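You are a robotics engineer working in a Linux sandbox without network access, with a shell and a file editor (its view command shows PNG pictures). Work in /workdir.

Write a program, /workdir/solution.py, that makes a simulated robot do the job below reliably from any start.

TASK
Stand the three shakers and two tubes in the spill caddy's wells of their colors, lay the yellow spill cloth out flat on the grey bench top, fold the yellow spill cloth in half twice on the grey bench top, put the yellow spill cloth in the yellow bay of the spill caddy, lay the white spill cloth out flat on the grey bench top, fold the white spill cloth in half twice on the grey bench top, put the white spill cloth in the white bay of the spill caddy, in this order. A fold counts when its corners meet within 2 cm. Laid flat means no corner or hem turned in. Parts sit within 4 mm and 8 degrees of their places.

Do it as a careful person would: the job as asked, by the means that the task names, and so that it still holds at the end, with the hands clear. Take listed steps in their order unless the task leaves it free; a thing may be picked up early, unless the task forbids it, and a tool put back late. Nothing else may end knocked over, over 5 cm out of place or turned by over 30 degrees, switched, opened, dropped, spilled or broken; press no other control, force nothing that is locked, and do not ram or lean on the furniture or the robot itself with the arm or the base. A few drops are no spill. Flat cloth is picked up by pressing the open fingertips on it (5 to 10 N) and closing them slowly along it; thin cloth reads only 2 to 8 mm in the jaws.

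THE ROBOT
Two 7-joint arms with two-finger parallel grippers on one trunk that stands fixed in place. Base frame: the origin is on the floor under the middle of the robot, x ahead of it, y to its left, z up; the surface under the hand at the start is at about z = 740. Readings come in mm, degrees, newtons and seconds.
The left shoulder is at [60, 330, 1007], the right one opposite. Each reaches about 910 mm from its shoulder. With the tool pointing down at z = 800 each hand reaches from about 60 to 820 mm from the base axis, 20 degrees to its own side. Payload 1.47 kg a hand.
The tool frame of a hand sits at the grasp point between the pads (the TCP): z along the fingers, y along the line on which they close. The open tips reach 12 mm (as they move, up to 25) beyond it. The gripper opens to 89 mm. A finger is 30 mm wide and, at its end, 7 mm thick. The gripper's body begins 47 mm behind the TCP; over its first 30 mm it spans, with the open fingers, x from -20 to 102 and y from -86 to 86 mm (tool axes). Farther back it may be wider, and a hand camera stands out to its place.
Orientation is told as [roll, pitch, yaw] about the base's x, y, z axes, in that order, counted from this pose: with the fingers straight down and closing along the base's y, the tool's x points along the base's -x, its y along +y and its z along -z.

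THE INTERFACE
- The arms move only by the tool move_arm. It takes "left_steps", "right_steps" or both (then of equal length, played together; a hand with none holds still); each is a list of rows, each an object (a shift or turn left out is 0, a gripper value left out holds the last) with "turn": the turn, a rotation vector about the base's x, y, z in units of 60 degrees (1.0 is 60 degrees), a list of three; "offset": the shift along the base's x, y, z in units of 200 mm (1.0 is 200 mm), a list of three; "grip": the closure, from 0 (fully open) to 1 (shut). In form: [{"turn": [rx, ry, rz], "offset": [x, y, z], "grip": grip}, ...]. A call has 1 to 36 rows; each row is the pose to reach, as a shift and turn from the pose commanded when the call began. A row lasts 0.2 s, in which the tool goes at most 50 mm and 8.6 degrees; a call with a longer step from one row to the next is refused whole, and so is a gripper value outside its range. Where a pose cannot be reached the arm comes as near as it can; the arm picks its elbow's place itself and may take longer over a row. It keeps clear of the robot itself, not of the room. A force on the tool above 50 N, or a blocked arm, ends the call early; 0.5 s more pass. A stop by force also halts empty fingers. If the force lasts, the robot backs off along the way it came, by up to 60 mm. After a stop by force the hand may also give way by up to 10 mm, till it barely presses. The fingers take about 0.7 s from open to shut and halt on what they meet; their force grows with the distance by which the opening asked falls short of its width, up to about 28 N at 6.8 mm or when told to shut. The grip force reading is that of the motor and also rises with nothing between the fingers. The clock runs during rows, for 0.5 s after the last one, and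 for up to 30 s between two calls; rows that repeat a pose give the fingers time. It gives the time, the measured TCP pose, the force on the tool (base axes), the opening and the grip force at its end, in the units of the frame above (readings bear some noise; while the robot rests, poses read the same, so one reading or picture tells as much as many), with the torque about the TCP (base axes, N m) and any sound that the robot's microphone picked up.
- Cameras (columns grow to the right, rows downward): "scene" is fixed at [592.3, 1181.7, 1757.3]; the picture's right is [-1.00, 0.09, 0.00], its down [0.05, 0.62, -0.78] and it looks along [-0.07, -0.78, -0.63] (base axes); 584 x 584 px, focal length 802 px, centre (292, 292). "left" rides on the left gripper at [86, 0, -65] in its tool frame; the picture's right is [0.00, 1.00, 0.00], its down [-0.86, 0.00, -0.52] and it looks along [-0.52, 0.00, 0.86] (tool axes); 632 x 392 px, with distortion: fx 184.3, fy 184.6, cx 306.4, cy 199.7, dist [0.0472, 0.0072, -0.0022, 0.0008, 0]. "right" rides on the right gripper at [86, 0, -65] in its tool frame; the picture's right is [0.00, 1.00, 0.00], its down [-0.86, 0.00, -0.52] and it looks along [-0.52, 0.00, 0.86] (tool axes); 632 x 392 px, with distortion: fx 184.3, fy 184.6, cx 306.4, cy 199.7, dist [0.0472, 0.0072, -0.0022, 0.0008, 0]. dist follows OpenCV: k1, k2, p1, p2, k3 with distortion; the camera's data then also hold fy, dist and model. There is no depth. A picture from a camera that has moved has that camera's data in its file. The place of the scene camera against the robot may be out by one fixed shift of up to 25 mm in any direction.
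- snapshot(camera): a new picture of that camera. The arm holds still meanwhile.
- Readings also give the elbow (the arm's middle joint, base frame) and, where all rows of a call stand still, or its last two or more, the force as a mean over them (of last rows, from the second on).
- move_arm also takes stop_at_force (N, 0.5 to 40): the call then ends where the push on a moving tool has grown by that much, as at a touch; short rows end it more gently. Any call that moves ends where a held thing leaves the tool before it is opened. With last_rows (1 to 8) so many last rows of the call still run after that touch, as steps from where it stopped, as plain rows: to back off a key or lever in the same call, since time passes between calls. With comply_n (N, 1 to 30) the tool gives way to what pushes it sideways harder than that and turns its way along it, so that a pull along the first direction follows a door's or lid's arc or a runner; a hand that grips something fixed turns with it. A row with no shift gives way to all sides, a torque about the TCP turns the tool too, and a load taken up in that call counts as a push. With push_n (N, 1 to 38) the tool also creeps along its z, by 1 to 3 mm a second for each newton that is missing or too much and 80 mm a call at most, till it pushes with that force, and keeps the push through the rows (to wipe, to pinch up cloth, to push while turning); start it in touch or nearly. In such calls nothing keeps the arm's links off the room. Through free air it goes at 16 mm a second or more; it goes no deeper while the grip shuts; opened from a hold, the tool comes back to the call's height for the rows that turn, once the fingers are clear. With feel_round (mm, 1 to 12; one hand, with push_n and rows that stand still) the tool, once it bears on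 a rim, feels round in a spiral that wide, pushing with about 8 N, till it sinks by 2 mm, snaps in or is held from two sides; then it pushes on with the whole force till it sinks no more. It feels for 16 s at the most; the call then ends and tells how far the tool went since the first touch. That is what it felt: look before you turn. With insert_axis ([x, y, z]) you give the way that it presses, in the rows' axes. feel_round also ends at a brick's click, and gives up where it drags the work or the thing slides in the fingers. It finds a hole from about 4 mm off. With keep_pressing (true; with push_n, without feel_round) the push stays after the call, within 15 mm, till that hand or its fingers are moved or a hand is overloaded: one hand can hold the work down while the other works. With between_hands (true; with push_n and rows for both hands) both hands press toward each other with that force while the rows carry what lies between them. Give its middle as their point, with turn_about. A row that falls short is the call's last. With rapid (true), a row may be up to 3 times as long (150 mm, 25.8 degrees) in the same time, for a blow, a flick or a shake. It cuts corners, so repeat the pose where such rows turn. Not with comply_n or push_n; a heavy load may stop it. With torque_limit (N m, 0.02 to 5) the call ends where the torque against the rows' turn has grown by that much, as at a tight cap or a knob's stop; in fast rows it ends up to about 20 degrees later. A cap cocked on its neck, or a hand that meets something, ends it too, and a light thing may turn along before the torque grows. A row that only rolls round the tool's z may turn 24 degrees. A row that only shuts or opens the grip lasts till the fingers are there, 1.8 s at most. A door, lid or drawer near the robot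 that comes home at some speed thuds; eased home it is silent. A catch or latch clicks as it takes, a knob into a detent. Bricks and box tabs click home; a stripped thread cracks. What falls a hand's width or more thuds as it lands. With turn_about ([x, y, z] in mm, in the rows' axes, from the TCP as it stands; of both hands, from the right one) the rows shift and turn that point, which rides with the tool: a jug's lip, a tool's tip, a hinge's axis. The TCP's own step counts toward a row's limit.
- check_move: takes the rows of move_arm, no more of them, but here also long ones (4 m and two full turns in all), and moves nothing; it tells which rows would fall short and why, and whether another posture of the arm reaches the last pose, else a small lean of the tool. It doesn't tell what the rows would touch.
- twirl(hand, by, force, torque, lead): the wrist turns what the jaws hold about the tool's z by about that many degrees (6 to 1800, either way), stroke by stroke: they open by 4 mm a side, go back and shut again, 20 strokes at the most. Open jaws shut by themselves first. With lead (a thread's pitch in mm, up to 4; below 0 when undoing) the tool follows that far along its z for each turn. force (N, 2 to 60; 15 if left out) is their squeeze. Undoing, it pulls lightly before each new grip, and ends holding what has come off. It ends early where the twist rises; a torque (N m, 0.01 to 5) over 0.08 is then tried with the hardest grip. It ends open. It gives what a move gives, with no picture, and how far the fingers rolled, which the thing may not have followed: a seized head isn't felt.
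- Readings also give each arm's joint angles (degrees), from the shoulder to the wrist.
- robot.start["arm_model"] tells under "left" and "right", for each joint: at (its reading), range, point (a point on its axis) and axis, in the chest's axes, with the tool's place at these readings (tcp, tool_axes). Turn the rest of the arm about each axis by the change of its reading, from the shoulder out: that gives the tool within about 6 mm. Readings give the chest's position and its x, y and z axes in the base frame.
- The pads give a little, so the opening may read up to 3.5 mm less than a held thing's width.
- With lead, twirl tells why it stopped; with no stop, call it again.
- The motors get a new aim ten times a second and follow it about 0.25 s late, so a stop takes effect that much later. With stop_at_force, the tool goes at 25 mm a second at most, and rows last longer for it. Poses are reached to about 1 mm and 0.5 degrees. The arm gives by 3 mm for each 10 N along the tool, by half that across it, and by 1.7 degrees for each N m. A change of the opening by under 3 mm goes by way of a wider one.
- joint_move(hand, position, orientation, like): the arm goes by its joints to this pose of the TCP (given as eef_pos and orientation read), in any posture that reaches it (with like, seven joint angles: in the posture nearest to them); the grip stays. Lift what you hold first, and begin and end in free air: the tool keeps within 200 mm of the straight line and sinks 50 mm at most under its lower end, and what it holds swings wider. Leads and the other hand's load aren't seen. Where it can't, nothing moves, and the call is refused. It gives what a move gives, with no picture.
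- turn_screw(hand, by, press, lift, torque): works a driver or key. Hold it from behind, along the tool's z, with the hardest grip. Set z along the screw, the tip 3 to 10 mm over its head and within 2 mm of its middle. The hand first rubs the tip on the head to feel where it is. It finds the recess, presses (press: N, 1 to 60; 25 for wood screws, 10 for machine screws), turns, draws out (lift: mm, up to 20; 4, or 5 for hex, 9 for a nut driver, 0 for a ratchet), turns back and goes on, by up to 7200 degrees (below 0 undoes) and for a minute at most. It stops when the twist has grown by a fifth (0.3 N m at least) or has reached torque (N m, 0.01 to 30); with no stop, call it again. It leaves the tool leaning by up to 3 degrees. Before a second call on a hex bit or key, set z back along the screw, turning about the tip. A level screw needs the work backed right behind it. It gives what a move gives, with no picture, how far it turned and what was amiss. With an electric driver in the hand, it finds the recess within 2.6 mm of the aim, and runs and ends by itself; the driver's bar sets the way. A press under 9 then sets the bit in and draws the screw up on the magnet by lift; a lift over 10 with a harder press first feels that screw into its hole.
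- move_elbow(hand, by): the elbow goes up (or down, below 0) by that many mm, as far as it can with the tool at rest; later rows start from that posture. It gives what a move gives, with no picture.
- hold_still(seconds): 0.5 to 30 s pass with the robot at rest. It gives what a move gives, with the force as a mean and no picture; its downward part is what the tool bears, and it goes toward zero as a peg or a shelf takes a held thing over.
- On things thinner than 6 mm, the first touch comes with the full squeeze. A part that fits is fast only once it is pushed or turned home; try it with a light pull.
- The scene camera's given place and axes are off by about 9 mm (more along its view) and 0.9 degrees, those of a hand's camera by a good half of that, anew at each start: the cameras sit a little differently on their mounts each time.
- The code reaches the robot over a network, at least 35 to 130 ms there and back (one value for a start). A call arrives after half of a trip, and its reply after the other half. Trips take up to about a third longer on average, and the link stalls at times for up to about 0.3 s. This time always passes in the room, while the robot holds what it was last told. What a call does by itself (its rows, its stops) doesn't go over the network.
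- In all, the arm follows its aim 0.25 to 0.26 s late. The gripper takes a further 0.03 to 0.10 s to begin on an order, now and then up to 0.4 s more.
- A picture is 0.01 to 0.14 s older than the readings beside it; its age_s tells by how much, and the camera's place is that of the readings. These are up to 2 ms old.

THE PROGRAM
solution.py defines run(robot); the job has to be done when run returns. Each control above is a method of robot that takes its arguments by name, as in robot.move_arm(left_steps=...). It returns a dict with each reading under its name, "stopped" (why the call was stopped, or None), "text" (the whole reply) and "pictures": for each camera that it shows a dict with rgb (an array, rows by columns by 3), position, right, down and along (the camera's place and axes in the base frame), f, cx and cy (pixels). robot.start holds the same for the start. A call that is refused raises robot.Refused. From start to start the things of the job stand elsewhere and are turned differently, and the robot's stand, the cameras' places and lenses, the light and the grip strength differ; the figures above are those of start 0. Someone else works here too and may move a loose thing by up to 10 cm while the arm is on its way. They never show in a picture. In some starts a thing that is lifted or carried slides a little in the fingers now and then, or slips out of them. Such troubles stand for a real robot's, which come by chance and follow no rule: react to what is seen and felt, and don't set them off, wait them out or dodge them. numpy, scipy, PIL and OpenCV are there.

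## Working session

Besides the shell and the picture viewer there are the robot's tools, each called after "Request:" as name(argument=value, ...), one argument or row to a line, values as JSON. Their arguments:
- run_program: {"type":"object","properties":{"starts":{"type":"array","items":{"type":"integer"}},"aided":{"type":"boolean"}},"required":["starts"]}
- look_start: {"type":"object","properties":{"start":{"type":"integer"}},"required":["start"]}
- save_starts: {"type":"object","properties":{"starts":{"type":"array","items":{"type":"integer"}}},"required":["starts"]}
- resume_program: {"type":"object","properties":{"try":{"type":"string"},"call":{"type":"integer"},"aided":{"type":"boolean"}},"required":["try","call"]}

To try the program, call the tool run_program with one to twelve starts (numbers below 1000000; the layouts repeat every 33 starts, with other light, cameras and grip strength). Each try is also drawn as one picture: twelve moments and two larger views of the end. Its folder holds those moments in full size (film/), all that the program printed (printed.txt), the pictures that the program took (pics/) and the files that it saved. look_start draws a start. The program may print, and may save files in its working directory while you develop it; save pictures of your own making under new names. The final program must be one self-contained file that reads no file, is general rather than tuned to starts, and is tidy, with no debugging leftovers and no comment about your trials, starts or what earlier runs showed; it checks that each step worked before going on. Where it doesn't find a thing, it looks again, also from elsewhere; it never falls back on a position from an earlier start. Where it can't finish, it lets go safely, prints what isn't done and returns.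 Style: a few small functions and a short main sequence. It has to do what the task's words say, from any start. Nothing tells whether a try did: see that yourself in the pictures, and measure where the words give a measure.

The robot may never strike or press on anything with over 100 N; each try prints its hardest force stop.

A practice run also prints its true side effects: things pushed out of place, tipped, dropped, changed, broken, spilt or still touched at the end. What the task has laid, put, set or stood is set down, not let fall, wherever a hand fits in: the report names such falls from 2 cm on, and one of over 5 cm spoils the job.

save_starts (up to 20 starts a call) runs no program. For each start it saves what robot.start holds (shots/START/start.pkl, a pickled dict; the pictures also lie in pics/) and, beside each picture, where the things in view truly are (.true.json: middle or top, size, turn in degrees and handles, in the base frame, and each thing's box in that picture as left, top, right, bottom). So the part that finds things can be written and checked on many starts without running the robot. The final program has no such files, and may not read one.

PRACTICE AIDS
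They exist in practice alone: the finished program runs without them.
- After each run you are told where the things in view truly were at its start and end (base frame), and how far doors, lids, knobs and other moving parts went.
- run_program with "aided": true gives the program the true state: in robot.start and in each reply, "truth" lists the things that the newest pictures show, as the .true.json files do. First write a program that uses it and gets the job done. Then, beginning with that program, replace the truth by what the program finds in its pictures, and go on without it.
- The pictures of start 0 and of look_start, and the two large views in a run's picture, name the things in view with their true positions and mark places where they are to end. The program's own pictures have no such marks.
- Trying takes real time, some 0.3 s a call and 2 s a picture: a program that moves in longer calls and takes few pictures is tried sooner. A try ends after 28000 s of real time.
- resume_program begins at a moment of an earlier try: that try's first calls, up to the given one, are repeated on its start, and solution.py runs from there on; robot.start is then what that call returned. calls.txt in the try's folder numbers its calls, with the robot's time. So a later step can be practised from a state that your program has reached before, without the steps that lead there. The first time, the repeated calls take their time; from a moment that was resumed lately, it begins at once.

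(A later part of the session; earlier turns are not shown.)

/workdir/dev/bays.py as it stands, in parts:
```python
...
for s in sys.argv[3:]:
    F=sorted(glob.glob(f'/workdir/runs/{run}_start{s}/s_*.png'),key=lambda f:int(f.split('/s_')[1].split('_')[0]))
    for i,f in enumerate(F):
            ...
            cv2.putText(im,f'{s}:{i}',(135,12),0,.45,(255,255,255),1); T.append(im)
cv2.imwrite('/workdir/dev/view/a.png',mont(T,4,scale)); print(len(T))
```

Request:
run_program(
  starts=[298,302,304,305,308,310,315,319,327,331,337,338],
)

```text
start 298: the program ran to its end; ended at 1352 s after 622 calls; force stops 0; side effects: spill cloth yellow is still touched; picture: runs/025_start298/film.png
truly, at the start (base frame, mm): spill caddy middle [487.0, -545.0, 756.0], turned 67.0 degrees; orange acid neutralizer shaker middle [589.0, -301.0, 787.0], turned -82.0 degrees; blue base neutralizer shaker middle [688.0, -77.0, 787.0], turned -118.0 degrees; purple absorbent shaker middle [495.0, -252.0, 787.0], turned 179.0 degrees; black waste bag tube middle [407.0, -109.0, 780.0], turned -158.0 degrees; green test strip tube middle [774.0, -21.0, 780.0], turned -148.0 degrees; yellow spill cloth middle [726.0, 147.0, 759.0]; grey bench top top [599.0, -298.0, 740.0], turned -90.0 degrees; yellow bay of the spill caddy top [558.0, -607.0, 744.0], turned 67.0 degrees; white spill cloth middle [576.0, 238.0, 758.0]; white bay of the spill caddy top [392.0, -538.0, 744.0], turned 67.0 degrees
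truly, at the end (base frame, mm): spill caddy middle [485.0, -544.0, 756.0], turned 68.0 degrees; orange acid neutralizer shaker middle [654.0, -513.0, 791.0], turned -102.0 degrees; blue base neutralizer shaker middle [580.0, -484.0, 791.0], turned -157.0 degrees; purple absorbent shaker middle [508.0, -454.0, 791.0], turned 153.0 degrees; black waste bag tube middle [444.0, -427.0, 784.0], turned 156.0 degrees; green test strip tube middle [386.0, -402.0, 784.0], turned 131.0 degrees; yellow spill cloth middle [512.0, 52.0, 753.0]; grey bench top top [599.0, -298.0, 740.0], turned -90.0 degrees; white spill cloth middle [576.0, 238.0, 758.0]; white bay of the spill caddy top [390.0, -537.0, 744.0], turned 68.0 degrees; folded teal scrub top middle [428.0, 488.0, 769.0], turned -89.0 degrees; folded teal scrub top middle [435.0, 491.0, 749.0], turned -91.0 degrees

start 302: the program ran to its end; ended at 1345 s after 600 calls; force stops 0; side effects: spill cloth yellow is still touched; picture: runs/025_start302/film.png
truly, at the start (base frame, mm): spill caddy middle [585.0, -320.0, 756.0], turned 82.0 degrees; orange acid neutralizer shaker middle [615.0, 159.0, 787.0], turned 157.0 degrees; blue base neutralizer shaker middle [678.0, -100.0, 787.0], turned -34.0 degrees; purple absorbent shaker middle [626.0, 257.0, 787.0], turned -139.0 degrees; black waste bag tube middle [755.0, 1.0, 780.0], turned 16.0 degrees; green test strip tube middle [588.0, -23.0, 780.0], turned 173.0 degrees; yellow spill cloth middle [725.0, 347.0, 759.0]; grey bench top top [599.0, -98.0, 740.0], turned -90.0 degrees; yellow bay of the spill caddy top [670.0, -362.0, 744.0], turned 82.0 degrees; white spill cloth middle [576.0, 438.0, 758.0]; white bay of the spill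 caddy top [491.0, -337.0, 744.0], turned 82.0 degrees
truly, at the end (base frame, mm): spill caddy middle [583.0, -320.0, 756.0], turned 82.0 degrees; orange acid neutralizer shaker middle [738.0, -248.0, 791.0], turned 123.0 degrees; blue base neutralizer shaker middle [660.0, -237.0, 791.0], turned -46.0 degrees; purple absorbent shaker middle [584.0, -226.0, 791.0], turned 171.0 degrees; black waste bag tube middle [514.0, -217.0, 784.0], turned 5.0 degrees; green test strip tube middle [450.0, -208.0, 784.0], turned 99.0 degrees; yellow spill cloth middle [595.0, 74.0, 916.0]; grey bench top top [599.0, -98.0, 740.0], turned -90.0 degrees; yellow bay of the spill caddy top [668.0, -362.0, 744.0], turned 82.0 degrees; white spill cloth middle [576.0, 438.0, 758.0]; white bay of the spill caddy top [490.0, -337.0, 744.0], turned 82.0 degrees

start 304: the program ran to its end; ended at 1400 s after 604 calls; force stops 0; side effects: spill cloth yellow is still touched; picture: runs/025_start304/film.png
truly, at the start (base frame, mm): spill caddy middle [504.0, -447.0, 756.0], turned 91.0 degrees; orange acid neutralizer shaker middle [457.0, -47.0, 787.0], turned 28.0 degrees; blue base neutralizer shaker middle [611.0, -55.0, 787.0], turned 123.0 degrees; purple absorbent shaker middle [712.0, -29.0, 787.0], turned 88.0 degrees; black waste bag tube middle [628.0, -262.0, 780.0], turned -69.0 degrees; green test strip tube middle [623.0, -181.0, 780.0], turned 87.0 degrees; yellow spill cloth middle [775.0, 297.0, 759.0]; grey bench top top [649.0, -148.0, 740.0], turned -90.0 degrees; yellow bay of the spill caddy top [594.0, -476.0, 744.0], turned 91.0 degrees; white spill cloth middle [572.0, 371.0, 759.0]; white bay of the spill caddy top [414.0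, -478.0, 744.0], turned 91.0 degrees
truly, at the end (base frame, mm): spill caddy middle [502.0, -446.0, 756.0], turned 91.0 degrees; orange acid neutralizer shaker middle [644.0, -352.0, 791.0], turned -39.0 degrees; blue base neutralizer shaker middle [566.0, -354.0, 791.0], turned 94.0 degrees; purple absorbent shaker middle [488.0, -354.0, 791.0], turned 60.0 degrees; black waste bag tube middle [418.0, -355.0, 784.0], turned -139.0 degrees; green test strip tube middle [355.0, -356.0, 784.0], turned 67.0 degrees; yellow spill cloth middle [379.0, 22.0, 751.0]; grey bench top top [649.0, -148.0, 740.0], turned -90.0 degrees; yellow bay of the spill caddy top [593.0, -475.0, 744.0], turned 91.0 degrees; white spill cloth middle [572.0, 371.0, 759.0]; white bay of the spill caddy top [413.0, -477.0, 744.0], turned 91.0 degrees

start 305: the program ran to its end; ended at 1377 s after 626 calls; force stops 0; side effects: spill cloth yellow is still touched; picture: runs/025_start305/film.png
truly, at the start (base frame, mm): spill caddy middle [523.0, -389.0, 756.0], turned 68.0 degrees; orange acid neutralizer shaker middle [439.0, 24.0, 787.0], turned 130.0 degrees; blue base neutralizer shaker middle [532.0, 110.0, 787.0], turned 14.0 degrees; purple absorbent shaker middle [777.0, -4.0, 787.0], turned -34.0 degrees; black waste bag tube middle [629.0, 130.0, 780.0], turned -81.0 degrees; green test strip tube middle [544.0, -129.0, 780.0], turned -75.0 degrees; yellow spill cloth middle [725.0, 347.0, 759.0]; grey bench top top [599.0, -98.0, 740.0], turned -90.0 degrees; yellow bay of the spill caddy top [595.0, -450.0, 744.0], turned 68.0 degrees; white spill cloth middle [509.0, 438.0, 758.0]; white bay of the spill caddy top [429.0, -383.0, 744.0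], turned 68.0 degrees
truly, at the end (base frame, mm): spill caddy middle [523.0, -389.0, 756.0], turned 68.0 degrees; orange acid neutralizer shaker middle [691.0, -358.0, 791.0], turned 85.0 degrees; blue base neutralizer shaker middle [618.0, -328.0, 791.0], turned -26.0 degrees; purple absorbent shaker middle [546.0, -299.0, 791.0], turned -85.0 degrees; black waste bag tube middle [481.0, -274.0, 784.0], turned -112.0 degrees; green test strip tube middle [421.0, -250.0, 784.0], turned -84.0 degrees; yellow spill cloth middle [541.0, -144.0, 753.0]; grey bench top top [599.0, -98.0, 740.0], turned -90.0 degrees; yellow bay of the spill caddy top [595.0, -450.0, 744.0], turned 68.0 degrees; white spill cloth middle [509.0, 438.0, 758.0]; white bay of the spill caddy top [428.0, -383.0, 744.0], turned 68.0 degrees; folded teal scrub top middle [428.0, 688.0, 769.0], turned -89.0 degrees; folded teal scrub top middle [435.0, 691.0, 749.0], turned -91.0 degrees

start 308: the program ran to its end; ended at 1387 s after 627 calls; force stops 0; side effects: spill cloth yellow is still touched; picture: runs/025_start308/film.png
truly, at the start (base frame, mm): spill caddy middle [563.0, -393.0, 756.0], turned 108.0 degrees; orange acid neutralizer shaker middle [486.0, -121.0, 787.0], turned -73.0 degrees; blue base neutralizer shaker middle [638.0, -21.0, 787.0], turned -53.0 degrees; purple absorbent shaker middle [704.0, 220.0, 787.0], turned -114.0 degrees; black waste bag tube middle [674.0, 107.0, 780.0], turned 53.0 degrees; green test strip tube middle [551.0, -23.0, 780.0], turned -126.0 degrees; yellow spill cloth middle [726.0, 348.0, 760.0]; grey bench top top [599.0, -98.0, 740.0], turned -90.0 degrees; yellow bay of the spill caddy top [657.0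, -394.0, 744.0], turned 108.0 degrees; white spill cloth middle [576.0, 438.0, 758.0]; white bay of the spill caddy top [486.0, -450.0, 744.0], turned 108.0 degrees
truly, at the end (base frame, mm): spill caddy middle [562.0, -393.0, 756.0], turned 108.0 degrees; orange acid neutralizer shaker middle [670.0, -261.0, 791.0], turned -93.0 degrees; blue base neutralizer shaker middle [596.0, -285.0, 791.0], turned -76.0 degrees; purple absorbent shaker middle [522.0, -310.0, 791.0], turned -137.0 degrees; black waste bag tube middle [455.0, -331.0, 784.0], turned 17.0 degrees; green test strip tube middle [394.0, -351.0, 784.0], turned 78.0 degrees; yellow spill cloth middle [598.0, -207.0, 917.0]; grey bench top top [599.0, -98.0, 740.0], turned -90.0 degrees; yellow bay of the spill caddy top [657.0, -394.0, 744.0], turned 108.0 degrees; white spill cloth middle [576.0, 438.0, 758.0]; white bay of the spill caddy top [486.0, -450.0, 744.0], turned 108.0 degrees; folded teal scrub top middle [428.0, 688.0, 769.0], turned -89.0 degrees; folded teal scrub top middle [435.0, 691.0, 749.0], turned -91.0 degrees

start 310: the program ran to its end; ended at 1400 s after 584 calls; force stops 0; side effects: spill cloth yellow is still touched; picture: runs/025_start310/film.png
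truly, at the start (base frame, mm): spill caddy middle [470.0, -356.0, 756.0], turned 113.0 degrees; orange acid neutralizer shaker middle [502.0, 86.0, 787.0], turned -63.0 degrees; blue base neutralizer shaker middle [815.0, -34.0, 787.0], turned -26.0 degrees; purple absorbent shaker middle [529.0, -29.0, 787.0], turned -75.0 degrees; black waste bag tube middle [722.0, -66.0, 780.0], turned -99.0 degrees; green test strip tube middle [446.0, -139.0, 780.0], turned -15.0 degrees; yellow spill cloth middle [726.0, 347.0, 759.0]; grey bench top top [599.0, -98.0, 740.0], turned -90.0 degrees; yellow bay of the spill caddy top [564.0, -349.0, 744.0], turned 113.0 degrees; white spill cloth middle [527.0, 409.0, 758.0]; white bay of the spill caddy top [398.0, -418.0, 744.0], turned 113.0 degrees
truly, at the end (base frame, mm): spill caddy middle [469.0, -356.0, 756.0], turned 113.0 degrees; orange acid neutralizer shaker middle [565.0, -216.0, 791.0], turned -94.0 degrees; blue base neutralizer shaker middle [494.0, -246.0, 791.0], turned -37.0 degrees; purple absorbent shaker middle [421.0, -276.0, 791.0], turned -114.0 degrees; black waste bag tube middle [357.0, -302.0, 784.0], turned -56.0 degrees; green test strip tube middle [298.0, -327.0, 784.0], turned 6.0 degrees; yellow spill cloth middle [552.0, 65.0, 754.0]; grey bench top top [599.0, -98.0, 740.0], turned -90.0 degrees; yellow bay of the spill caddy top [563.0, -349.0, 744.0], turned 113.0 degrees; white spill cloth middle [527.0, 409.0, 758.0]

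start 315: the program ran to its end; ended at 1278 s after 633 calls; force stops 0; side effects: spill cloth yellow is still touched; picture: runs/025_start315/film.png
truly, at the start (base frame, mm): spill caddy middle [551.0, -353.0, 756.0], turned 85.0 degrees; orange acid neutralizer shaker middle [513.0, 67.0, 787.0], turned 146.0 degrees; blue base neutralizer shaker middle [816.0, 4.0, 787.0], turned 161.0 degrees; purple absorbent shaker middle [577.0, -155.0, 787.0], turned 23.0 degrees; black waste bag tube middle [722.0, -151.0, 780.0], turned 3.0 degrees; green test strip tube middle [589.0, -80.0, 780.0], turned -74.0 degrees; yellow spill cloth middle [725.0, 297.0, 759.0]; grey bench top top [599.0, -148.0, 740.0], turned -90.0 degrees; yellow bay of the spill caddy top [637.0, -391.0, 744.0], turned 85.0 degrees; white spill cloth middle [576.0, 388.0, 758.0]; white bay of the spill caddy top [458.0, -375.0, 744.0], turned 85.0 degrees
truly, at the end (base frame, mm): spill caddy middle [550.0, -353.0, 756.0], turned 85.0 degrees; orange acid neutralizer shaker middle [701.0, -275.0, 791.0], turned 109.0 degrees; blue base neutralizer shaker middle [623.0, -267.0, 791.0], turned 142.0 degrees; purple absorbent shaker middle [545.0, -261.0, 791.0], turned -17.0 degrees; black waste bag tube middle [476.0, -254.0, 784.0], turned -1.0 degrees; green test strip tube middle [412.0, -248.0, 784.0], turned -86.0 degrees; yellow spill cloth middle [532.0, 54.0, 935.0]; grey bench top top [599.0, -148.0, 740.0], turned -90.0 degrees; yellow bay of the spill caddy top [637.0, -391.0, 744.0], turned 85.0 degrees; white spill cloth middle [576.0, 388.0, 758.0]; white bay of the spill caddy top [458.0, -375.0, 744.0], turned 85.0 degrees; folded teal scrub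 top middle [428.0, 638.0, 769.0], turned -89.0 degrees; folded teal scrub top middle [435.0, 641.0, 749.0], turned -91.0 degrees

start 319: the program ran to its end; ended at 1350 s after 626 calls; force stops 0; side effects: spill cloth yellow is still touched; picture: runs/025_start319/film.png
truly, at the start (base frame, mm): spill caddy middle [471.0, -298.0, 756.0], turned 115.0 degrees; orange acid neutralizer shaker middle [764.0, 166.0, 787.0], turned -16.0 degrees; blue base neutralizer shaker middle [534.0, -33.0, 787.0], turned 85.0 degrees; purple absorbent shaker middle [599.0, 54.0, 787.0], turned 46.0 degrees; black waste bag tube middle [513.0, 88.0, 780.0], turned 124.0 degrees; green test strip tube middle [527.0, 187.0, 780.0], turned 151.0 degrees; yellow spill cloth middle [726.0, 447.0, 759.0]; grey bench top top [599.0, 2.0, 740.0], turned -90.0 degrees; yellow bay of the spill caddy top [565.0, -287.0, 744.0], turned 115.0 degrees; white spill cloth middle [576.0, 538.0, 758.0]; white bay of the spill caddy top [402.0, -363.0, 744.0], turned 115.0 degrees; folded teal scrub top middle [429.0, 788.0, 769.0], turned -89.0 degrees; folded teal scrub top middle [436.0, 791.0, 749.0], turned -91.0 degrees
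truly, at the end (base frame, mm): spill caddy middle [471.0, -297.0, 756.0], turned 115.0 degrees; orange acid neutralizer shaker middle [561.0, -154.0, 791.0], turned -61.0 degrees; blue base neutralizer shaker middle [490.0, -186.0, 791.0], turned 71.0 degrees; purple absorbent shaker middle [420.0, -219.0, 791.0], turned 28.0 degrees; black waste bag tube middle [357.0, -250.0, 784.0], turned 21.0 degrees; green test strip tube middle [300.0, -276.0, 784.0], turned -19.0 degrees; yellow spill cloth middle [400.0, 122.0, 752.0]; grey bench top top [599.0, 2.0, 740.0], turned -90.0 degrees; yellow bay of the spill caddy top [565.0, -286.0, 744.0], turned 115.0 degrees; white spill cloth middle [576.0, 538.0, 758.0]; white bay of the spill caddy top [402.0, -363.0, 744.0], turned 115.0 degrees

start 327: the program ran to its end; ended at 1351 s after 624 calls; force stops 0; side effects: spill cloth yellow is still touched; picture: runs/025_start327/film.png
truly, at the start (base frame, mm): spill caddy middle [475.0, -381.0, 756.0], turned 96.0 degrees; orange acid neutralizer shaker middle [731.0, -53.0, 787.0], turned -179.0 degrees; blue base neutralizer shaker middle [577.0, -29.0, 787.0], turned 4.0 degrees; purple absorbent shaker middle [490.0, 31.0, 787.0], turned 4.0 degrees; black waste bag tube middle [573.0, -175.0, 780.0], turned 62.0 degrees; green test strip tube middle [517.0, -112.0, 780.0], turned -130.0 degrees; yellow spill cloth middle [725.0, 247.0, 759.0]; grey bench top top [599.0, -198.0, 740.0], turned -90.0 degrees; yellow bay of the spill caddy top [568.0, -401.0, 744.0], turned 96.0 degrees; white spill cloth middle [523.0, 331.0, 759.0]; white bay of the spill caddy top [389.0, -421.0, 744.0], turned 96.0 degrees
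truly, at the end (base frame, mm): spill caddy middle [475.0, -381.0, 756.0], turned 96.0 degrees; orange acid neutralizer shaker middle [608.0, -274.0, 791.0], turned 165.0 degrees; blue base neutralizer shaker middle [530.0, -282.0, 791.0], turned -20.0 degrees; purple absorbent shaker middle [452.0, -291.0, 791.0], turned -1.0 degrees; black waste bag tube middle [382.0, -299.0, 784.0], turned 51.0 degrees; green test strip tube middle [319.0, -306.0, 784.0], turned -45.0 degrees; yellow spill cloth middle [552.0, -213.0, 935.0]; grey bench top top [599.0, -198.0, 740.0], turned -90.0 degrees; yellow bay of the spill caddy top [568.0, -401.0, 744.0], turned 96.0 degrees; white spill cloth middle [523.0, 331.0, 759.0]; white bay of the spill caddy top [389.0, -421.0, 744.0], turned 96.0 degrees; folded teal scrub top middle [428.0, 588.0, 769.0], turned -89.0 degrees; folded teal scrub top middle [435.0, 591.0, 749.0], turned -91.0 degrees

start 331: the program ran to its end; ended at 1308 s after 590 calls; force stops 0; side effects: none; picture: runs/025_start331/film.png
truly, at the start (base frame, mm): spill caddy middle [487.0, -545.0, 756.0], turned 67.0 degrees; orange acid neutralizer shaker middle [589.0, -301.0, 787.0], turned -82.0 degrees; blue base neutralizer shaker middle [688.0, -77.0, 787.0], turned -118.0 degrees; purple absorbent shaker middle [495.0, -252.0, 787.0], turned 179.0 degrees; black waste bag tube middle [407.0, -109.0, 780.0], turned -158.0 degrees; green test strip tube middle [774.0, -21.0, 780.0], turned -148.0 degrees; yellow spill cloth middle [726.0, 147.0, 759.0]; grey bench top top [599.0, -298.0, 740.0], turned -90.0 degrees; yellow bay of the spill caddy top [558.0, -607.0, 744.0], turned 67.0 degrees; white spill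 cloth middle [576.0, 238.0, 758.0]; white bay of the spill caddy top [392.0, -538.0, 744.0], turned 67.0 degrees
truly, at the end (base frame, mm): spill caddy middle [487.0, -545.0, 756.0], turned 67.0 degrees; orange acid neutralizer shaker middle [654.0, -514.0, 791.0], turned -102.0 degrees; blue base neutralizer shaker middle [582.0, -485.0, 791.0], turned -156.0 degrees; purple absorbent shaker middle [510.0, -455.0, 791.0], turned 153.0 degrees; black waste bag tube middle [445.0, -429.0, 784.0], turned 156.0 degrees; green test strip tube middle [386.0, -403.0, 784.0], turned 131.0 degrees; yellow spill cloth middle [596.0, -345.0, 756.0]; grey bench top top [599.0, -298.0, 740.0], turned -90.0 degrees; yellow bay of the spill caddy top [558.0, -607.0, 744.0], turned 67.0 degrees; white spill cloth middle [576.0, 238.0, 758.0]; white bay of the spill caddy top [392.0, -538.0, 744.0], turned 67.0 degrees; folded teal scrub top middle [428.0, 488.0, 769.0], turned -89.0 degrees; folded teal scrub top middle [435.0, 491.0, 749.0], turned -91.0 degrees

start 337: the program ran to its end; ended at 1270 s after 614 calls; force stops 0; side effects: spill cloth yellow is still touched; picture: runs/025_start337/film.png
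truly, at the start (base frame, mm): spill caddy middle [504.0, -447.0, 756.0], turned 91.0 degrees; orange acid neutralizer shaker middle [457.0, -48.0, 787.0], turned 28.0 degrees; blue base neutralizer shaker middle [611.0, -56.0, 787.0], turned 123.0 degrees; purple absorbent shaker middle [712.0, -29.0, 787.0], turned 88.0 degrees; black waste bag tube middle [628.0, -263.0, 780.0], turned -69.0 degrees; green test strip tube middle [623.0, -182.0, 780.0], turned 87.0 degrees; yellow spill cloth middle [776.0, 297.0, 759.0]; grey bench top top [649.0, -148.0, 740.0], turned -90.0 degrees; yellow bay of the spill caddy top [594.0, -476.0, 744.0], turned 91.0 degrees; white spill cloth middle [572.0, 371.0, 759.0]; white bay of the spill caddy top [414.0, -478.0, 744.0], turned 91.0 degrees; folded teal scrub top middle [479.0, 638.0, 769.0], turned -89.0 degrees
truly, at the end (base frame, mm): spill caddy middle [502.0, -447.0, 756.0], turned 91.0 degrees; orange acid neutralizer shaker middle [644.0, -353.0, 791.0], turned -39.0 degrees; blue base neutralizer shaker middle [566.0, -353.0, 791.0], turned 94.0 degrees; purple absorbent shaker middle [488.0, -354.0, 791.0], turned 60.0 degrees; black waste bag tube middle [418.0, -356.0, 784.0], turned -140.0 degrees; green test strip tube middle [354.0, -356.0, 784.0], turned 67.0 degrees; yellow spill cloth middle [534.0, 125.0, 752.0]; grey bench top top [649.0, -148.0, 740.0], turned -90.0 degrees; yellow bay of the spill caddy top [592.0, -476.0, 744.0], turned 91.0 degrees; white spill cloth middle [572.0, 371.0, 759.0]; white bay of the spill caddy top [412.0, -478.0, 744.0], turned 91.0 degrees; folded teal scrub top middle [479.0, 638.0, 769.0], turned -89.0 degrees; folded teal scrub top middle [486.0, 641.0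, 749.0], turned -91.0 degrees

start 338: the program ran to its end; ended at 1340 s after 625 calls; force stops 0; side effects: spill cloth yellow is still touched; picture: runs/025_start338/film.png
truly, at the start (base frame, mm): spill caddy middle [523.0, -389.0, 756.0], turned 68.0 degrees; orange acid neutralizer shaker middle [439.0, 24.0, 787.0], turned 130.0 degrees; blue base neutralizer shaker middle [532.0, 109.0, 787.0], turned 14.0 degrees; purple absorbent shaker middle [777.0, -4.0, 787.0], turned -34.0 degrees; black waste bag tube middle [629.0, 130.0, 780.0], turned -81.0 degrees; green test strip tube middle [544.0, -129.0, 780.0], turned -75.0 degrees; yellow spill cloth middle [726.0, 347.0, 759.0]; grey bench top top [599.0, -98.0, 740.0], turned -90.0 degrees; yellow bay of the spill caddy top [595.0, -451.0, 744.0], turned 68.0 degrees; white spill cloth middle [509.0, 437.0, 758.0]; white bay of the spill caddy top [428.0, -383.0, 744.0], turned 68.0 degrees
truly, at the end (base frame, mm): spill caddy middle [522.0, -389.0, 756.0], turned 68.0 degrees; orange acid neutralizer shaker middle [689.0, -357.0, 791.0], turned 85.0 degrees; blue base neutralizer shaker middle [616.0, -328.0, 791.0], turned -28.0 degrees; purple absorbent shaker middle [544.0, -299.0, 791.0], turned -86.0 degrees; black waste bag tube middle [479.0, -273.0, 784.0], turned -112.0 degrees; green test strip tube middle [419.0, -250.0, 784.0], turned -87.0 degrees; yellow spill cloth middle [533.0, 24.0, 751.0]; grey bench top top [599.0, -98.0, 740.0], turned -90.0 degrees; white spill cloth middle [509.0, 437.0, 758.0]
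```

```bash
cd /workdir; ls runs | tail -14; for d in runs/025_start*; do echo "== $d"; grep -E "^(TREAT|GAP (fold2|even)|zone|NOTE)" $d/log.txt | sed -E 's/TREAT //; s/flip -90 //; s/GAP //; s/zone yellow \[.*\] /\n /' | cut -c1-80 | awk '{printf "%s | ", $0} END {print ""}'; done | cut -c1-1500
```

```text
024_start290
024_start292
025_start298
025_start302
025_start304
025_start305
025_start308
025_start310
025_start315
025_start319
025_start327
025_start331
025_start337
025_start338
== runs/025_start298
 |  further 0 | fold2 134 129 short 12.5 5.9 gap 13.8 | Bydt dturn -21 fz 4.0 from 13.8 to 10.1 off [-4.   5.3] rot 4 | A dturn 17 fz 1.8 from 10.1 to 11.3 off [-10.3   4. ] rot -4 | Bwdt dturn -16 fz 3.5 from 11.3 to 5.3 off [-1.7  5.8] rot -0 | Byt dturn 0 fz 2.7 from 5.3 to 2.9 off [1.5 5.2] rot 4 | R dturn -93 fz 1.9 from 2.9 to 11.9 off [8.9 3.3] rot 1 | U dturn 109 fz 2.5 from 11.9 to 8.3 off [-6.9  0.7] rot -8 | Bwt dturn -12 fz 3.3 from 8.3 to 5.9 off [1.9 3.6] rot 3 | By dturn -3 fz 3.3 from 5.9 to 7.1 off [-13.2   0.2] rot -1 | R dturn -88 fz 2.1 from 7.1 to None |  |  further 6 | fold2 135 129 short 12.5 4.1 gap 13.2 | Bw dturn -22 fz 2.5 from 13.2 to 16.4 off [-8.5  4.3] rot -3 | T dturn 25 fz 4.3 from 16.4 to 16.1 off [-6.1  0. ] rot -3 | Bydt dturn -19 fz 2.4 from 16.1 to 18.5 off [-4.2  3.9] rot -0 | A dturn 22 fz 1.7 from 18.5 to 17.3 off [-5.4  1.2] rot -2 | Bwdt dturn -20 fz 2.4 from 17.3 to 19.1 off [-2.6  5.8] rot 0 | Byt dturn -0 fz 3.8 from 19.1 to 27.0 off [-6.3  5.9] rot -2 | A dturn 24 fz 2.8 from 27.0 to 23.6 off [-8.4  1.2] rot -6 | R dturn -104 fz 2.7 from 23.6 to 29.9 off [4.3 7.1] rot -6 | 
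== runs/025_start302
 |  further 0 | fold2 132 129 short 11.9 5.3 gap 13.0 | Bwdt dturn -6 fz 2.9 from 13.0 to 10.7 off [1.1 5.1] rot 7 | Byt dturn -7 fz 3.4 from 10.7 to 12.5 off [-2.3 10.5] rot 8 | R dturn -112 fz 3.2 from 12.5 to 17.9 off [7.6 3.9] rot -3 | U dturn 113 fz 3.2 from 17.9 to 13.1 off [-7.8  5. ] rot -3 | Bwt dturn -3 fz 1.7 from 13.1 to 13.1 off [-2.2  7.8] rot 4 | By dturn -4 fz 2.9 from 13.1 to 11.3 off [-5.5  2.2] rot -3 | R dturn -101 fz 2.4 from 11.3 to 11.9 off [0.  8.5] rot -2 | U dturn 112 fz 1.6 from 11.9 to 13.7 off [-9.6 -2.6] rot -3 | Bw dturn -3 fz 2.4 from 13.7 to 10.1 off [-8.  -1.5] rot -1 | T dturn 7 fz 3.4 from 10.1 to 11.9 off [-9.4 -6.2] rot -0 | Bydt dturn -6 fz 1.2 from 11.9 to 13.7 off [-4.7  3.9] rot -3 | A dturn 9 fz 1.3 from 13.7 to 11.9 off [-10.6  -4.9] rot 0 | Bwdt dturn -6 fz 2.1 from 11.9 to 13.7 off [-0.3  1.9] rot 0 | Byt dturn -0 fz 2.2 from 13.7 to 11.3 off [-5.6  1.8] rot -2 | R dturn -102 fz 4.3 from 11.3 to None |  |  further 6 | 
== runs/025_start304
 |  further 0 | fold2 133 130 short 6.5 5.9 gap 8.8 | Bw dturn 4 fz 4.0 from 8.8 to 5.0 off [-3.5  1.8] rot 0 | T dturn -4 fz 5.5 from 5.0 to None |  |  further 6 | fold2 134 133 short 22.1 -1.3 gap 22.1 | Bydt dturn 2 fz 3.1 from 22.1 to 16.7 off [-2.2  8.4] rot 8 | A dturn -10 fz 5.2 from 16.7 to 13.7 off [-5.5  6.5] rot -4 | Bwdt dturn 6 fz 2.7 from 13.7 to 11.3 off [-4.   1.1] rot -4 | Byt dturn 4 fz 2.8 from 11.3 to 12.5 off [-2.7  2.9] rot -5 | R dturn -108 fz 2.6 from 12.5 to None |  |  further 0 | 
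== runs/025_start305
 |  further 6 | fold2 136 129 short 7.7 2.9 gap 8.2 | A dturn -0 fz 2.8 from 8.2 to 2.9 off [-5.   2.6] rot 5 | Bwdt dturn -23 fz 3.6 from 2.9 to 1.1 off [-3.5  1.4] rot -4 | Byt dturn 4 fz 1.7 from 1.1 to 2.3 off [-2.3  4.2] rot -1 | R dturn -91 fz 3.3 from 2.3 to 8.9 off [4.8 8.2] rot -6 | U dturn 116 fz 2.0 from 8.9 to None |  |  further 0 | fold2 134 129 short 10.1 8.9 gap 13.5 | Bwt dturn -21 fz 3.4 from 13.5 to 13.9 off [-2.2  3.2] rot 3 | By dturn -3 fz 1.4 from 13.9 to 11.4 off [-7.9  0.3] rot -5 | R dturn -83 fz 2.8 from 11.4 to 12.1 off [-0.3  9.6] rot -8 | U dturn 118 fz 2.5 from 12.1 to 10.9 off [-1.5 -2.6] rot -5 | Bw dturn -16 fz 3.3 from 10.9 to 12.0 off [-0.7  2.1] rot 8 | T dturn 13 fz 3.5 from 12.0 to 7.1 off [-7.3  4.8] rot 8 | Bydt dturn -29 fz 2.4 from 7.1 to 8.9 off [4.3 0.1] rot 13 | A dturn 8 fz 3.2 from 8.9 to 3.5 off [-9.2  2.7] rot -1 | Bwdt dturn -20 fz 3.7 from 3.5 to 8.3 off [1.2 2.7] rot 4 | 
== runs/025_start308
 |  further 0 | fold2 135 128 short 6.5 3.5 gap 7.4 | Bydt dturn 17 fz 2.5 from 7.4 to 8.2 off [-2.1  1.9] rot 7 | A dturn -24 fz 1.1 from 8.2 to 7.1 off [-14.2   5.2] rot 1 | Bwdt dturn 16 fz 4.2 from 7.1 to 8.9 off [-1.5 -0.3] rot 1 | Byt dturn -1 fz 1.4 from 8.9 to 6.5 off [-5.9  4.9] rot 3 | R dturn -130 fz 2.7 from 6.5 to 11.9 off [-0.8 10.7] rot -1 | U dturn 111 fz 1.2 from 11.9 to 2.9 off [-11.3  -9. ] rot -1 | Bwt dturn 18 fz 2.3 from 2.9 to 0.0 off [-4.8 -9.1] rot 1 | By dturn -1 fz 1.6 from 0.0 to 0.0 off [-9.  -8.2] rot 2 | R dturn -129 fz 1.0 from 0.0 to None |  |  further 6 | fold2 134 128 short 17.9 4.1 gap 18.4 | Bw dturn 22 fz 4.4 from 18.4 to 8.3 off [-4.6 -1.3] rot 6 | T dturn -28 fz 2.6 from 8.3 to 8.3 off [-13.7  -1.7] rot -2 | 
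== runs/025_start310
 |  further 0 | fold2 134 129 short 28.7 1.1 gap 28.7 |  |  further 6 | 
== runs/025_start315
 |  further 6 | fold2 135 129 short 9.5 4.7 gap 10.6 | A dturn 0 fz 2.0 from 10.6 to 4.1 off [-3.2  0.9] rot 6 | Bwdt dturn -8 fz 4.1 from 4.1 to 1.7 off [-3.8  4.8] rot 2 | Byt dturn -2 fz 1.9 from 1.7 to 6.5 off [-2.3  3.4] rot 2 | R dturn -109 fz 3.6 from 6.5 to 12.5 off [9. 1.] rot 1 | U dturn 109 fz 2.5 from 12.5 to 8.3 off [-4.8  2.4] rot -1 | Bwt dturn -2 fz 3.4 from 8.3 to 5.3 off [-1.2  6.4] rot 4 | By dturn -4 fz 4.0 from 5.3 to 7.1 off [-6.   9.7] rot 1 | R dturn -108 fz 3.2 from 7.1 to 15.5 off [7.  1.4] rot -2 | U dturn 112 fz 2.4 from 15.5 to 11.9 off [-3.2  9.7] rot 2 | Bw dturn -4 fz 2.1 from 11.9 to 12.5 off [-7.2 12.9] rot -1 | T dturn 4 fz 3.4 from 12.5 to 10.1 off [-2.3  6.8] rot 4 | Bydt dturn -7 fz 2.4 from 10.1 to 11.3 off [-1.6  9.4] rot -4 | A dturn 7 fz 2.3 from 11.3 to 11.9 off [-6.8  6.8] rot 2 | Bwdt dturn -5 fz 5.0 from 11.9 to 11.3 off [-12.3   4.7] rot -4 | Byt dturn 4 fz 3.7 from 11.3 to 10.7 off [-2.2  8.2] rot 0 | R dturn -107 fz 4.5 from 10.7 to 18.5 off [9.6 6.8] rot -2 | U dturn 112 fz 2.5 from 18.5 to 12.5 off [-10.5   5.4] rot -4 | Bwt dturn 1 fz 2.8 from 12.5 to 13.1 off [-9.3  4.9] rot -3 | By dturn 3 fz 3.7 from 13.1 to 13.1 off [-11.4   6.2] rot -5 | R dturn -102 fz 4.0 from 13.1 to 18.5 off [ 9.6 12.6] rot -9 | U dturn 119 fz 2.1 from 18.5 to 12.5 off [-14.6  -0.4] rot -8 | Bw dturn 5 fz 1.3 from 12.5 to 13.1 off [-13.9  -0.2] rot -6 | 
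== runs/025_start319
 |  further 6 | fold2 132 128 short 12.5 5.3 gap 13.6 | Byt dturn 28 fz 3.0 from 13.6 to 13.6 off [-1.2  3.6] rot 1 | NOTE skip R 1.1096399955864467 | Bwt dturn -1 fz 2.7 from 13.6 to 13.1 off [-8.5  1.5] rot 1 | By dturn -1 fz 2.9 from 13.1 to 13.7 off [-10.4   1.3] rot -4 | NOTE skip R 1.1096399955864467 | Bw dturn 4 fz 3.1 from 13.7 to 11.9 off [-6.1  4.2] rot -1 | T dturn -27 fz 4.0 from 11.9 to 10.7 off [-3.4  8. ] rot -0 | Bydt dturn 28 fz 2.7 from 10.7 to 8.9 off [-5.5  3.7] rot -4 | A dturn -24 fz 2.9 from 8.9 to 14.3 off [-0.8 11.1] rot -2 | Bwdt dturn 30 fz 3.1 from 14.3 to 13.1 off [-4.6  2.6] rot -6 | Byt dturn 6 fz 3.0 from 13.1 to 17.9 off [-11.2  11.6] rot 2 | NOTE skip R 1.1096399955864467 | Bwt dturn -2 fz 3.0 from 17.9 to 15.5 off [-7.9  8.2] rot 1 | By dturn -1 fz 2.5 from 15.5 to 18.5 off [-12.1  11.7] rot -2 | NOTE skip R 1.1096399955864467 | Bw dturn 2 fz 3.1 from 18.5 to 19.1 off [-5.   6.3] rot -4 | T dturn -24 fz 3.9 from 19.1 to 22.7 off [ 0.2 13.2] rot -7 | Bydt dturn 35 fz 3.1 from 22.7 to 22.1 off [-4.5 11.6] rot -1 | A dturn -27 fz 2.2 from 22.1 to 24.5 off [-1.8 11.2] rot -5 | A dturn 5 fz 2.8 from 24.5 to 23.3 off [ 0.3 12.9] rot -4 | Bwdt dturn 32 fz 3.9 from 23.3 to 25.7 off [-5.9 14.8] rot 2 | A dturn -30 fz 3.9 from 25.7 to None |  |  further 0 | 
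== runs/025_start327
 |  further 6 | fold2 138 129 short 10.7 6.5 gap 12.5 | R dturn -110 fz 4.3 from 12.5 to 12.2 off [-2.5  7.5] rot -2 | U dturn 112 fz 3.4 from 12.2 to 10.4 off [-3.8 -2.3] rot -4 | Bw dturn 14 fz 2.5 from 10.4 to 8.9 off [-3.3  1.1] rot 7 | T dturn -17 fz 3.0 from 8.9 to None |  |  further 0 | fold2 136 129 short 11.3 4.1 gap 12.0 | Bydt dturn 10 fz 2.3 from 12.0 to 14.1 off [-6.8 -3.2] rot -5 | A dturn -4 fz 3.4 from 14.1 to 14.3 off [-2.6  3.6] rot 4 | Bwdt dturn 5 fz 3.1 from 14.3 to 20.0 off [-6.   5.7] rot 7 | Byt dturn -7 fz 2.3 from 20.0 to 15.5 off [-4.4  3.2] rot 3 | R dturn -123 fz 2.6 from 15.5 to 23.3 off [8.5 5.3] rot 1 | U dturn 109 fz 2.5 from 23.3 to 14.9 off [-14.5   3.6] rot -8 | Bwt dturn 18 fz 3.6 from 14.9 to 13.1 off [-0.4  9.6] rot 7 | 
== runs/025_start331
 |  further 6 | fold2 133 129 short 11.3 -1.9 gap 11.3 | T dturn 0 fz 5.7 from 11.3 to 11.3 off [-5.6  2.1] rot 3 | Bydt dturn -24 fz 6.4 from 11.3 to 10.7 off [-2.1  4.5] rot 2 | A dturn 20 fz 5.7 from 10.7 to 7.7 off [-6.3  2.9] rot -2 | Bwdt dturn -20 fz 4.1 from 7.7 to 4.1 off [-3.2  4.6] rot -1 | Byt dturn 1 fz 3.4 from 4.1 to 3.5 off [-3.1  6.7] rot -1 | R dturn -87 fz 6.1 from 3.5 to 8.3 off [9.3 3.3] rot 1 | U dturn 109 fz 3.2 from 8.3 to 7.7 off [-7.5  7.5] rot 1 | Bwt dturn -23 fz 5.0 from 7.7 to 7.7 off [-7.7  6.5] rot -1 | By dturn 1 fz 5.2 from 7.7 to 7.1 off [-7.1  7.5] rot -2 | R dturn -86 fz 4.0 from 7.1 to 13.1 off [11.7  9.9] rot -6 | U dturn 116 fz 4.9 from 13.1 to 8.9 off [-10.5   3.5] rot -8 | Bw dturn -13 fz 4.6 from 8.9 to 6.5 off [-4.3  8.7] rot -3 | T dturn 24 fz 4.2 from 6.5 to 3.3 off [-9.8  1.5] rot -4 | 
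== runs/025_start337
 |  further 6 | fold2 136 128 short 7.7 8.9 gap 11.8 | NOTE skip R 1.0126129315549335 | Bw dturn 6 fz 3.0 from 11.8 to 3.9 off [-4.3 -1.3] rot -0 | T dturn -6 fz 4.4 from 3.9 to 0.5 off [-8.7  2.6] rot -2 | Bydt dturn 8 fz 6.2 from 0.5 to 0.0 off [-6.6  4.1] rot 2 | A dturn -8 fz 5.9 from 0.0 to 1.1 off [-5.5  7.6] rot 2 | Bwdt dturn 4 fz 5.1 from 1.1 to 0.0 off [-3.8  3.4] rot 1 | Byt dturn -1 fz 2.3 from 0.0 to 2.9 off [-5.8  4.3] rot -1 | NOTE skip R 1.0126129315549335 | Bwt dturn 1 fz 3.5 from 2.9 to 4.1 off [-8.3  6. ] rot -1 | By dturn 1 fz 3.7 from 4.1 to 5.3 off [-6.   1.9] rot -1 | NOTE skip R 1.0126129315549335 | Bw dturn 1 fz 2.4 from 5.3 to 4.7 off [-9.5  5.6] rot 0 | T dturn -6 fz 2.7 from 4.7 to 1.1 off [-4.   2.2] rot 7 | Bydt dturn -1 fz 2.6 from 1.1 to 4.1 off [-7.5  3. ] rot -1 | A dturn -5 fz 2.7 from 4.1 to 2.5 off [-6.6  0.9] rot -2 | Bwdt dturn 7 fz 3.5 from 2.5 to 2.9 off [-6.  4.] rot 2 | Byt dturn -2 fz 3.0 from 2.9 to 2.3 off [-9.2  5.2] rot 1 | NOTE skip R 1.0126129315549335 | Bwt dturn -1 fz 2.9 from 2.3 to 4.9 off [-5.3 -1.5] rot -1 | By dturn 1 fz 1.1 from 4.9 to 3.3 off [-7.6 -0.8] rot -2 | NOTE skip R 1.0126129315549335 | Bw dturn 2 fz 2.8 from 3.3 to 5.9 off [-9.4 -1.9] rot -7 | T dturn 1 fz 3.0 from 5.9 to 2.9 off [-6.5  3.2] rot 3 | Bydt dturn 2 fz 3.4 from 2.9 to 5.4 off [-3.1  3.8] rot 3 | A dturn -9 fz 3.8 from 5.4 to 0.5 off [-7.5  6. ] rot 5 | 
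== runs/025_start338
 |  further 0 | fold2 138 129 short 9.5 4.7 gap 10.6 | Bydt dturn -18 fz 2.1 from 10.6 to 7.1 off [-1.9  1.7] rot 6 | A dturn 12 fz 3.3 from 7.1 to 7.7 off [-9.7  4.2] rot -2 | Bwdt dturn -16 fz 4.3 from 7.7 to 3.5 off [-0.3  5.5] rot 7 | Byt dturn -7 fz 4.1 from 3.5 to 6.6 off [-3.  8.] rot 1 | R dturn -93 fz 3.4 from 6.6 to 12.5 off [-0.2 10.5] rot -3 | U dturn 113 fz 2.6 from 12.5 to 6.5 off [-6.7  2. ] rot -0 | Bwt dturn -17 fz 2.1 from 6.5 to 6.5 off [-4.8  3.1] rot -4 | By dturn 4 fz 2.6 from 6.5 to 13.1 off [-1.   3.8] rot -4 | R dturn -89 fz 4.0 from 13.1 to 13.1 off [6.3 7.7] rot -6 | U dturn 116 fz 2.8 from 13.1 to 4.7 off [-7.3  1.6] rot -4 | Bw dturn -13 fz 2.1 from 4.7 to 5.3 off [-7.1 -2.3] rot -0 | T dturn 18 fz 2.6 from 5.3 to 2.9 off [-4.6 -5.4] rot 1 | Bydt dturn -19 fz 1.9 from 2.9 to 6.5 off [-3.2  3.4] rot -1 | A dturn 18 fz 1.4 from 6.5 to 8.9 off [-8.9 -5.8] rot -3 | Bwdt dturn -15 fz 2.3 from 8.9 to 5.3 off [-2.6  4.7] rot -0 | Byt dturn 0 fz 3.0 from 5.3 to 7.1 off [-2.9  2.4] rot 1 | R dturn -93 fz 5.0 from 7.1 to None |  |  further 6 | 
```

```bash
cd /workdir; cat > dev/tr.py <<'E'
"""tr.py start:k0-k1 ... : for treatments k, outline picture crop + close-up"""
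import sys,glob,re,cv2,numpy as np
run=sys.argv[1]; cells=[]
for spec in sys.argv[2:]:
    s,r=spec.split(':'); a,b=map(int,r.split('-')); d=f'/workdir/runs/{run}_start{s}'
    L=open(d+'/log.txt').read().split('\n'); see=None; ng=-1; T=[]; S=sorted(glob.glob(d+'/s_*.png'),key=lambda f:int(re.search(r's_(\d+)',f.split('/')[-1])[1]))
    for l in L:
        if l.startswith('SEE'): see=int(l.split()[1])
        if l.startswith('GAP'): ng+=1
        if l.startswith('TREAT'): T.append((l,see,None if 'None' in l else ng))
    for l,see,g in T[a:b+1]:
        o=cv2.imread(glob.glob(f'{d}/o_{see:02d}_*')[0])[68:268,68:268].copy(); c=cv2.resize(cv2.imread(S[g]),(200,200)) if g is not None else 0*o
        cv2.putText(o,f'{s} '+l.split()[1],(2,12),0,.45,(0,0,255),1); cells.append(np.vstack([o,c]))
W=8; cells+=[0*cells[0]]*(-len(cells)%W)
cv2.imwrite('/workdir/dev/view/a.png',np.vstack([np.hstack(cells[i:i+W]) for i in range(0,len(cells),W)]))
E
ls runs/025_start315 | grep s_ | head -3; python3 dev/tr.py 025 315:2-4 315:6-8 298:3-5 298:7-8 331:4-6 308:3-5 308:8-8 304:1-1 304:6-6 302:14-14 338:16-16 327:3-3 305:4-4
```

```text
s_00_fold1.png
s_01_fold1.png
s_02_fold2.png
```

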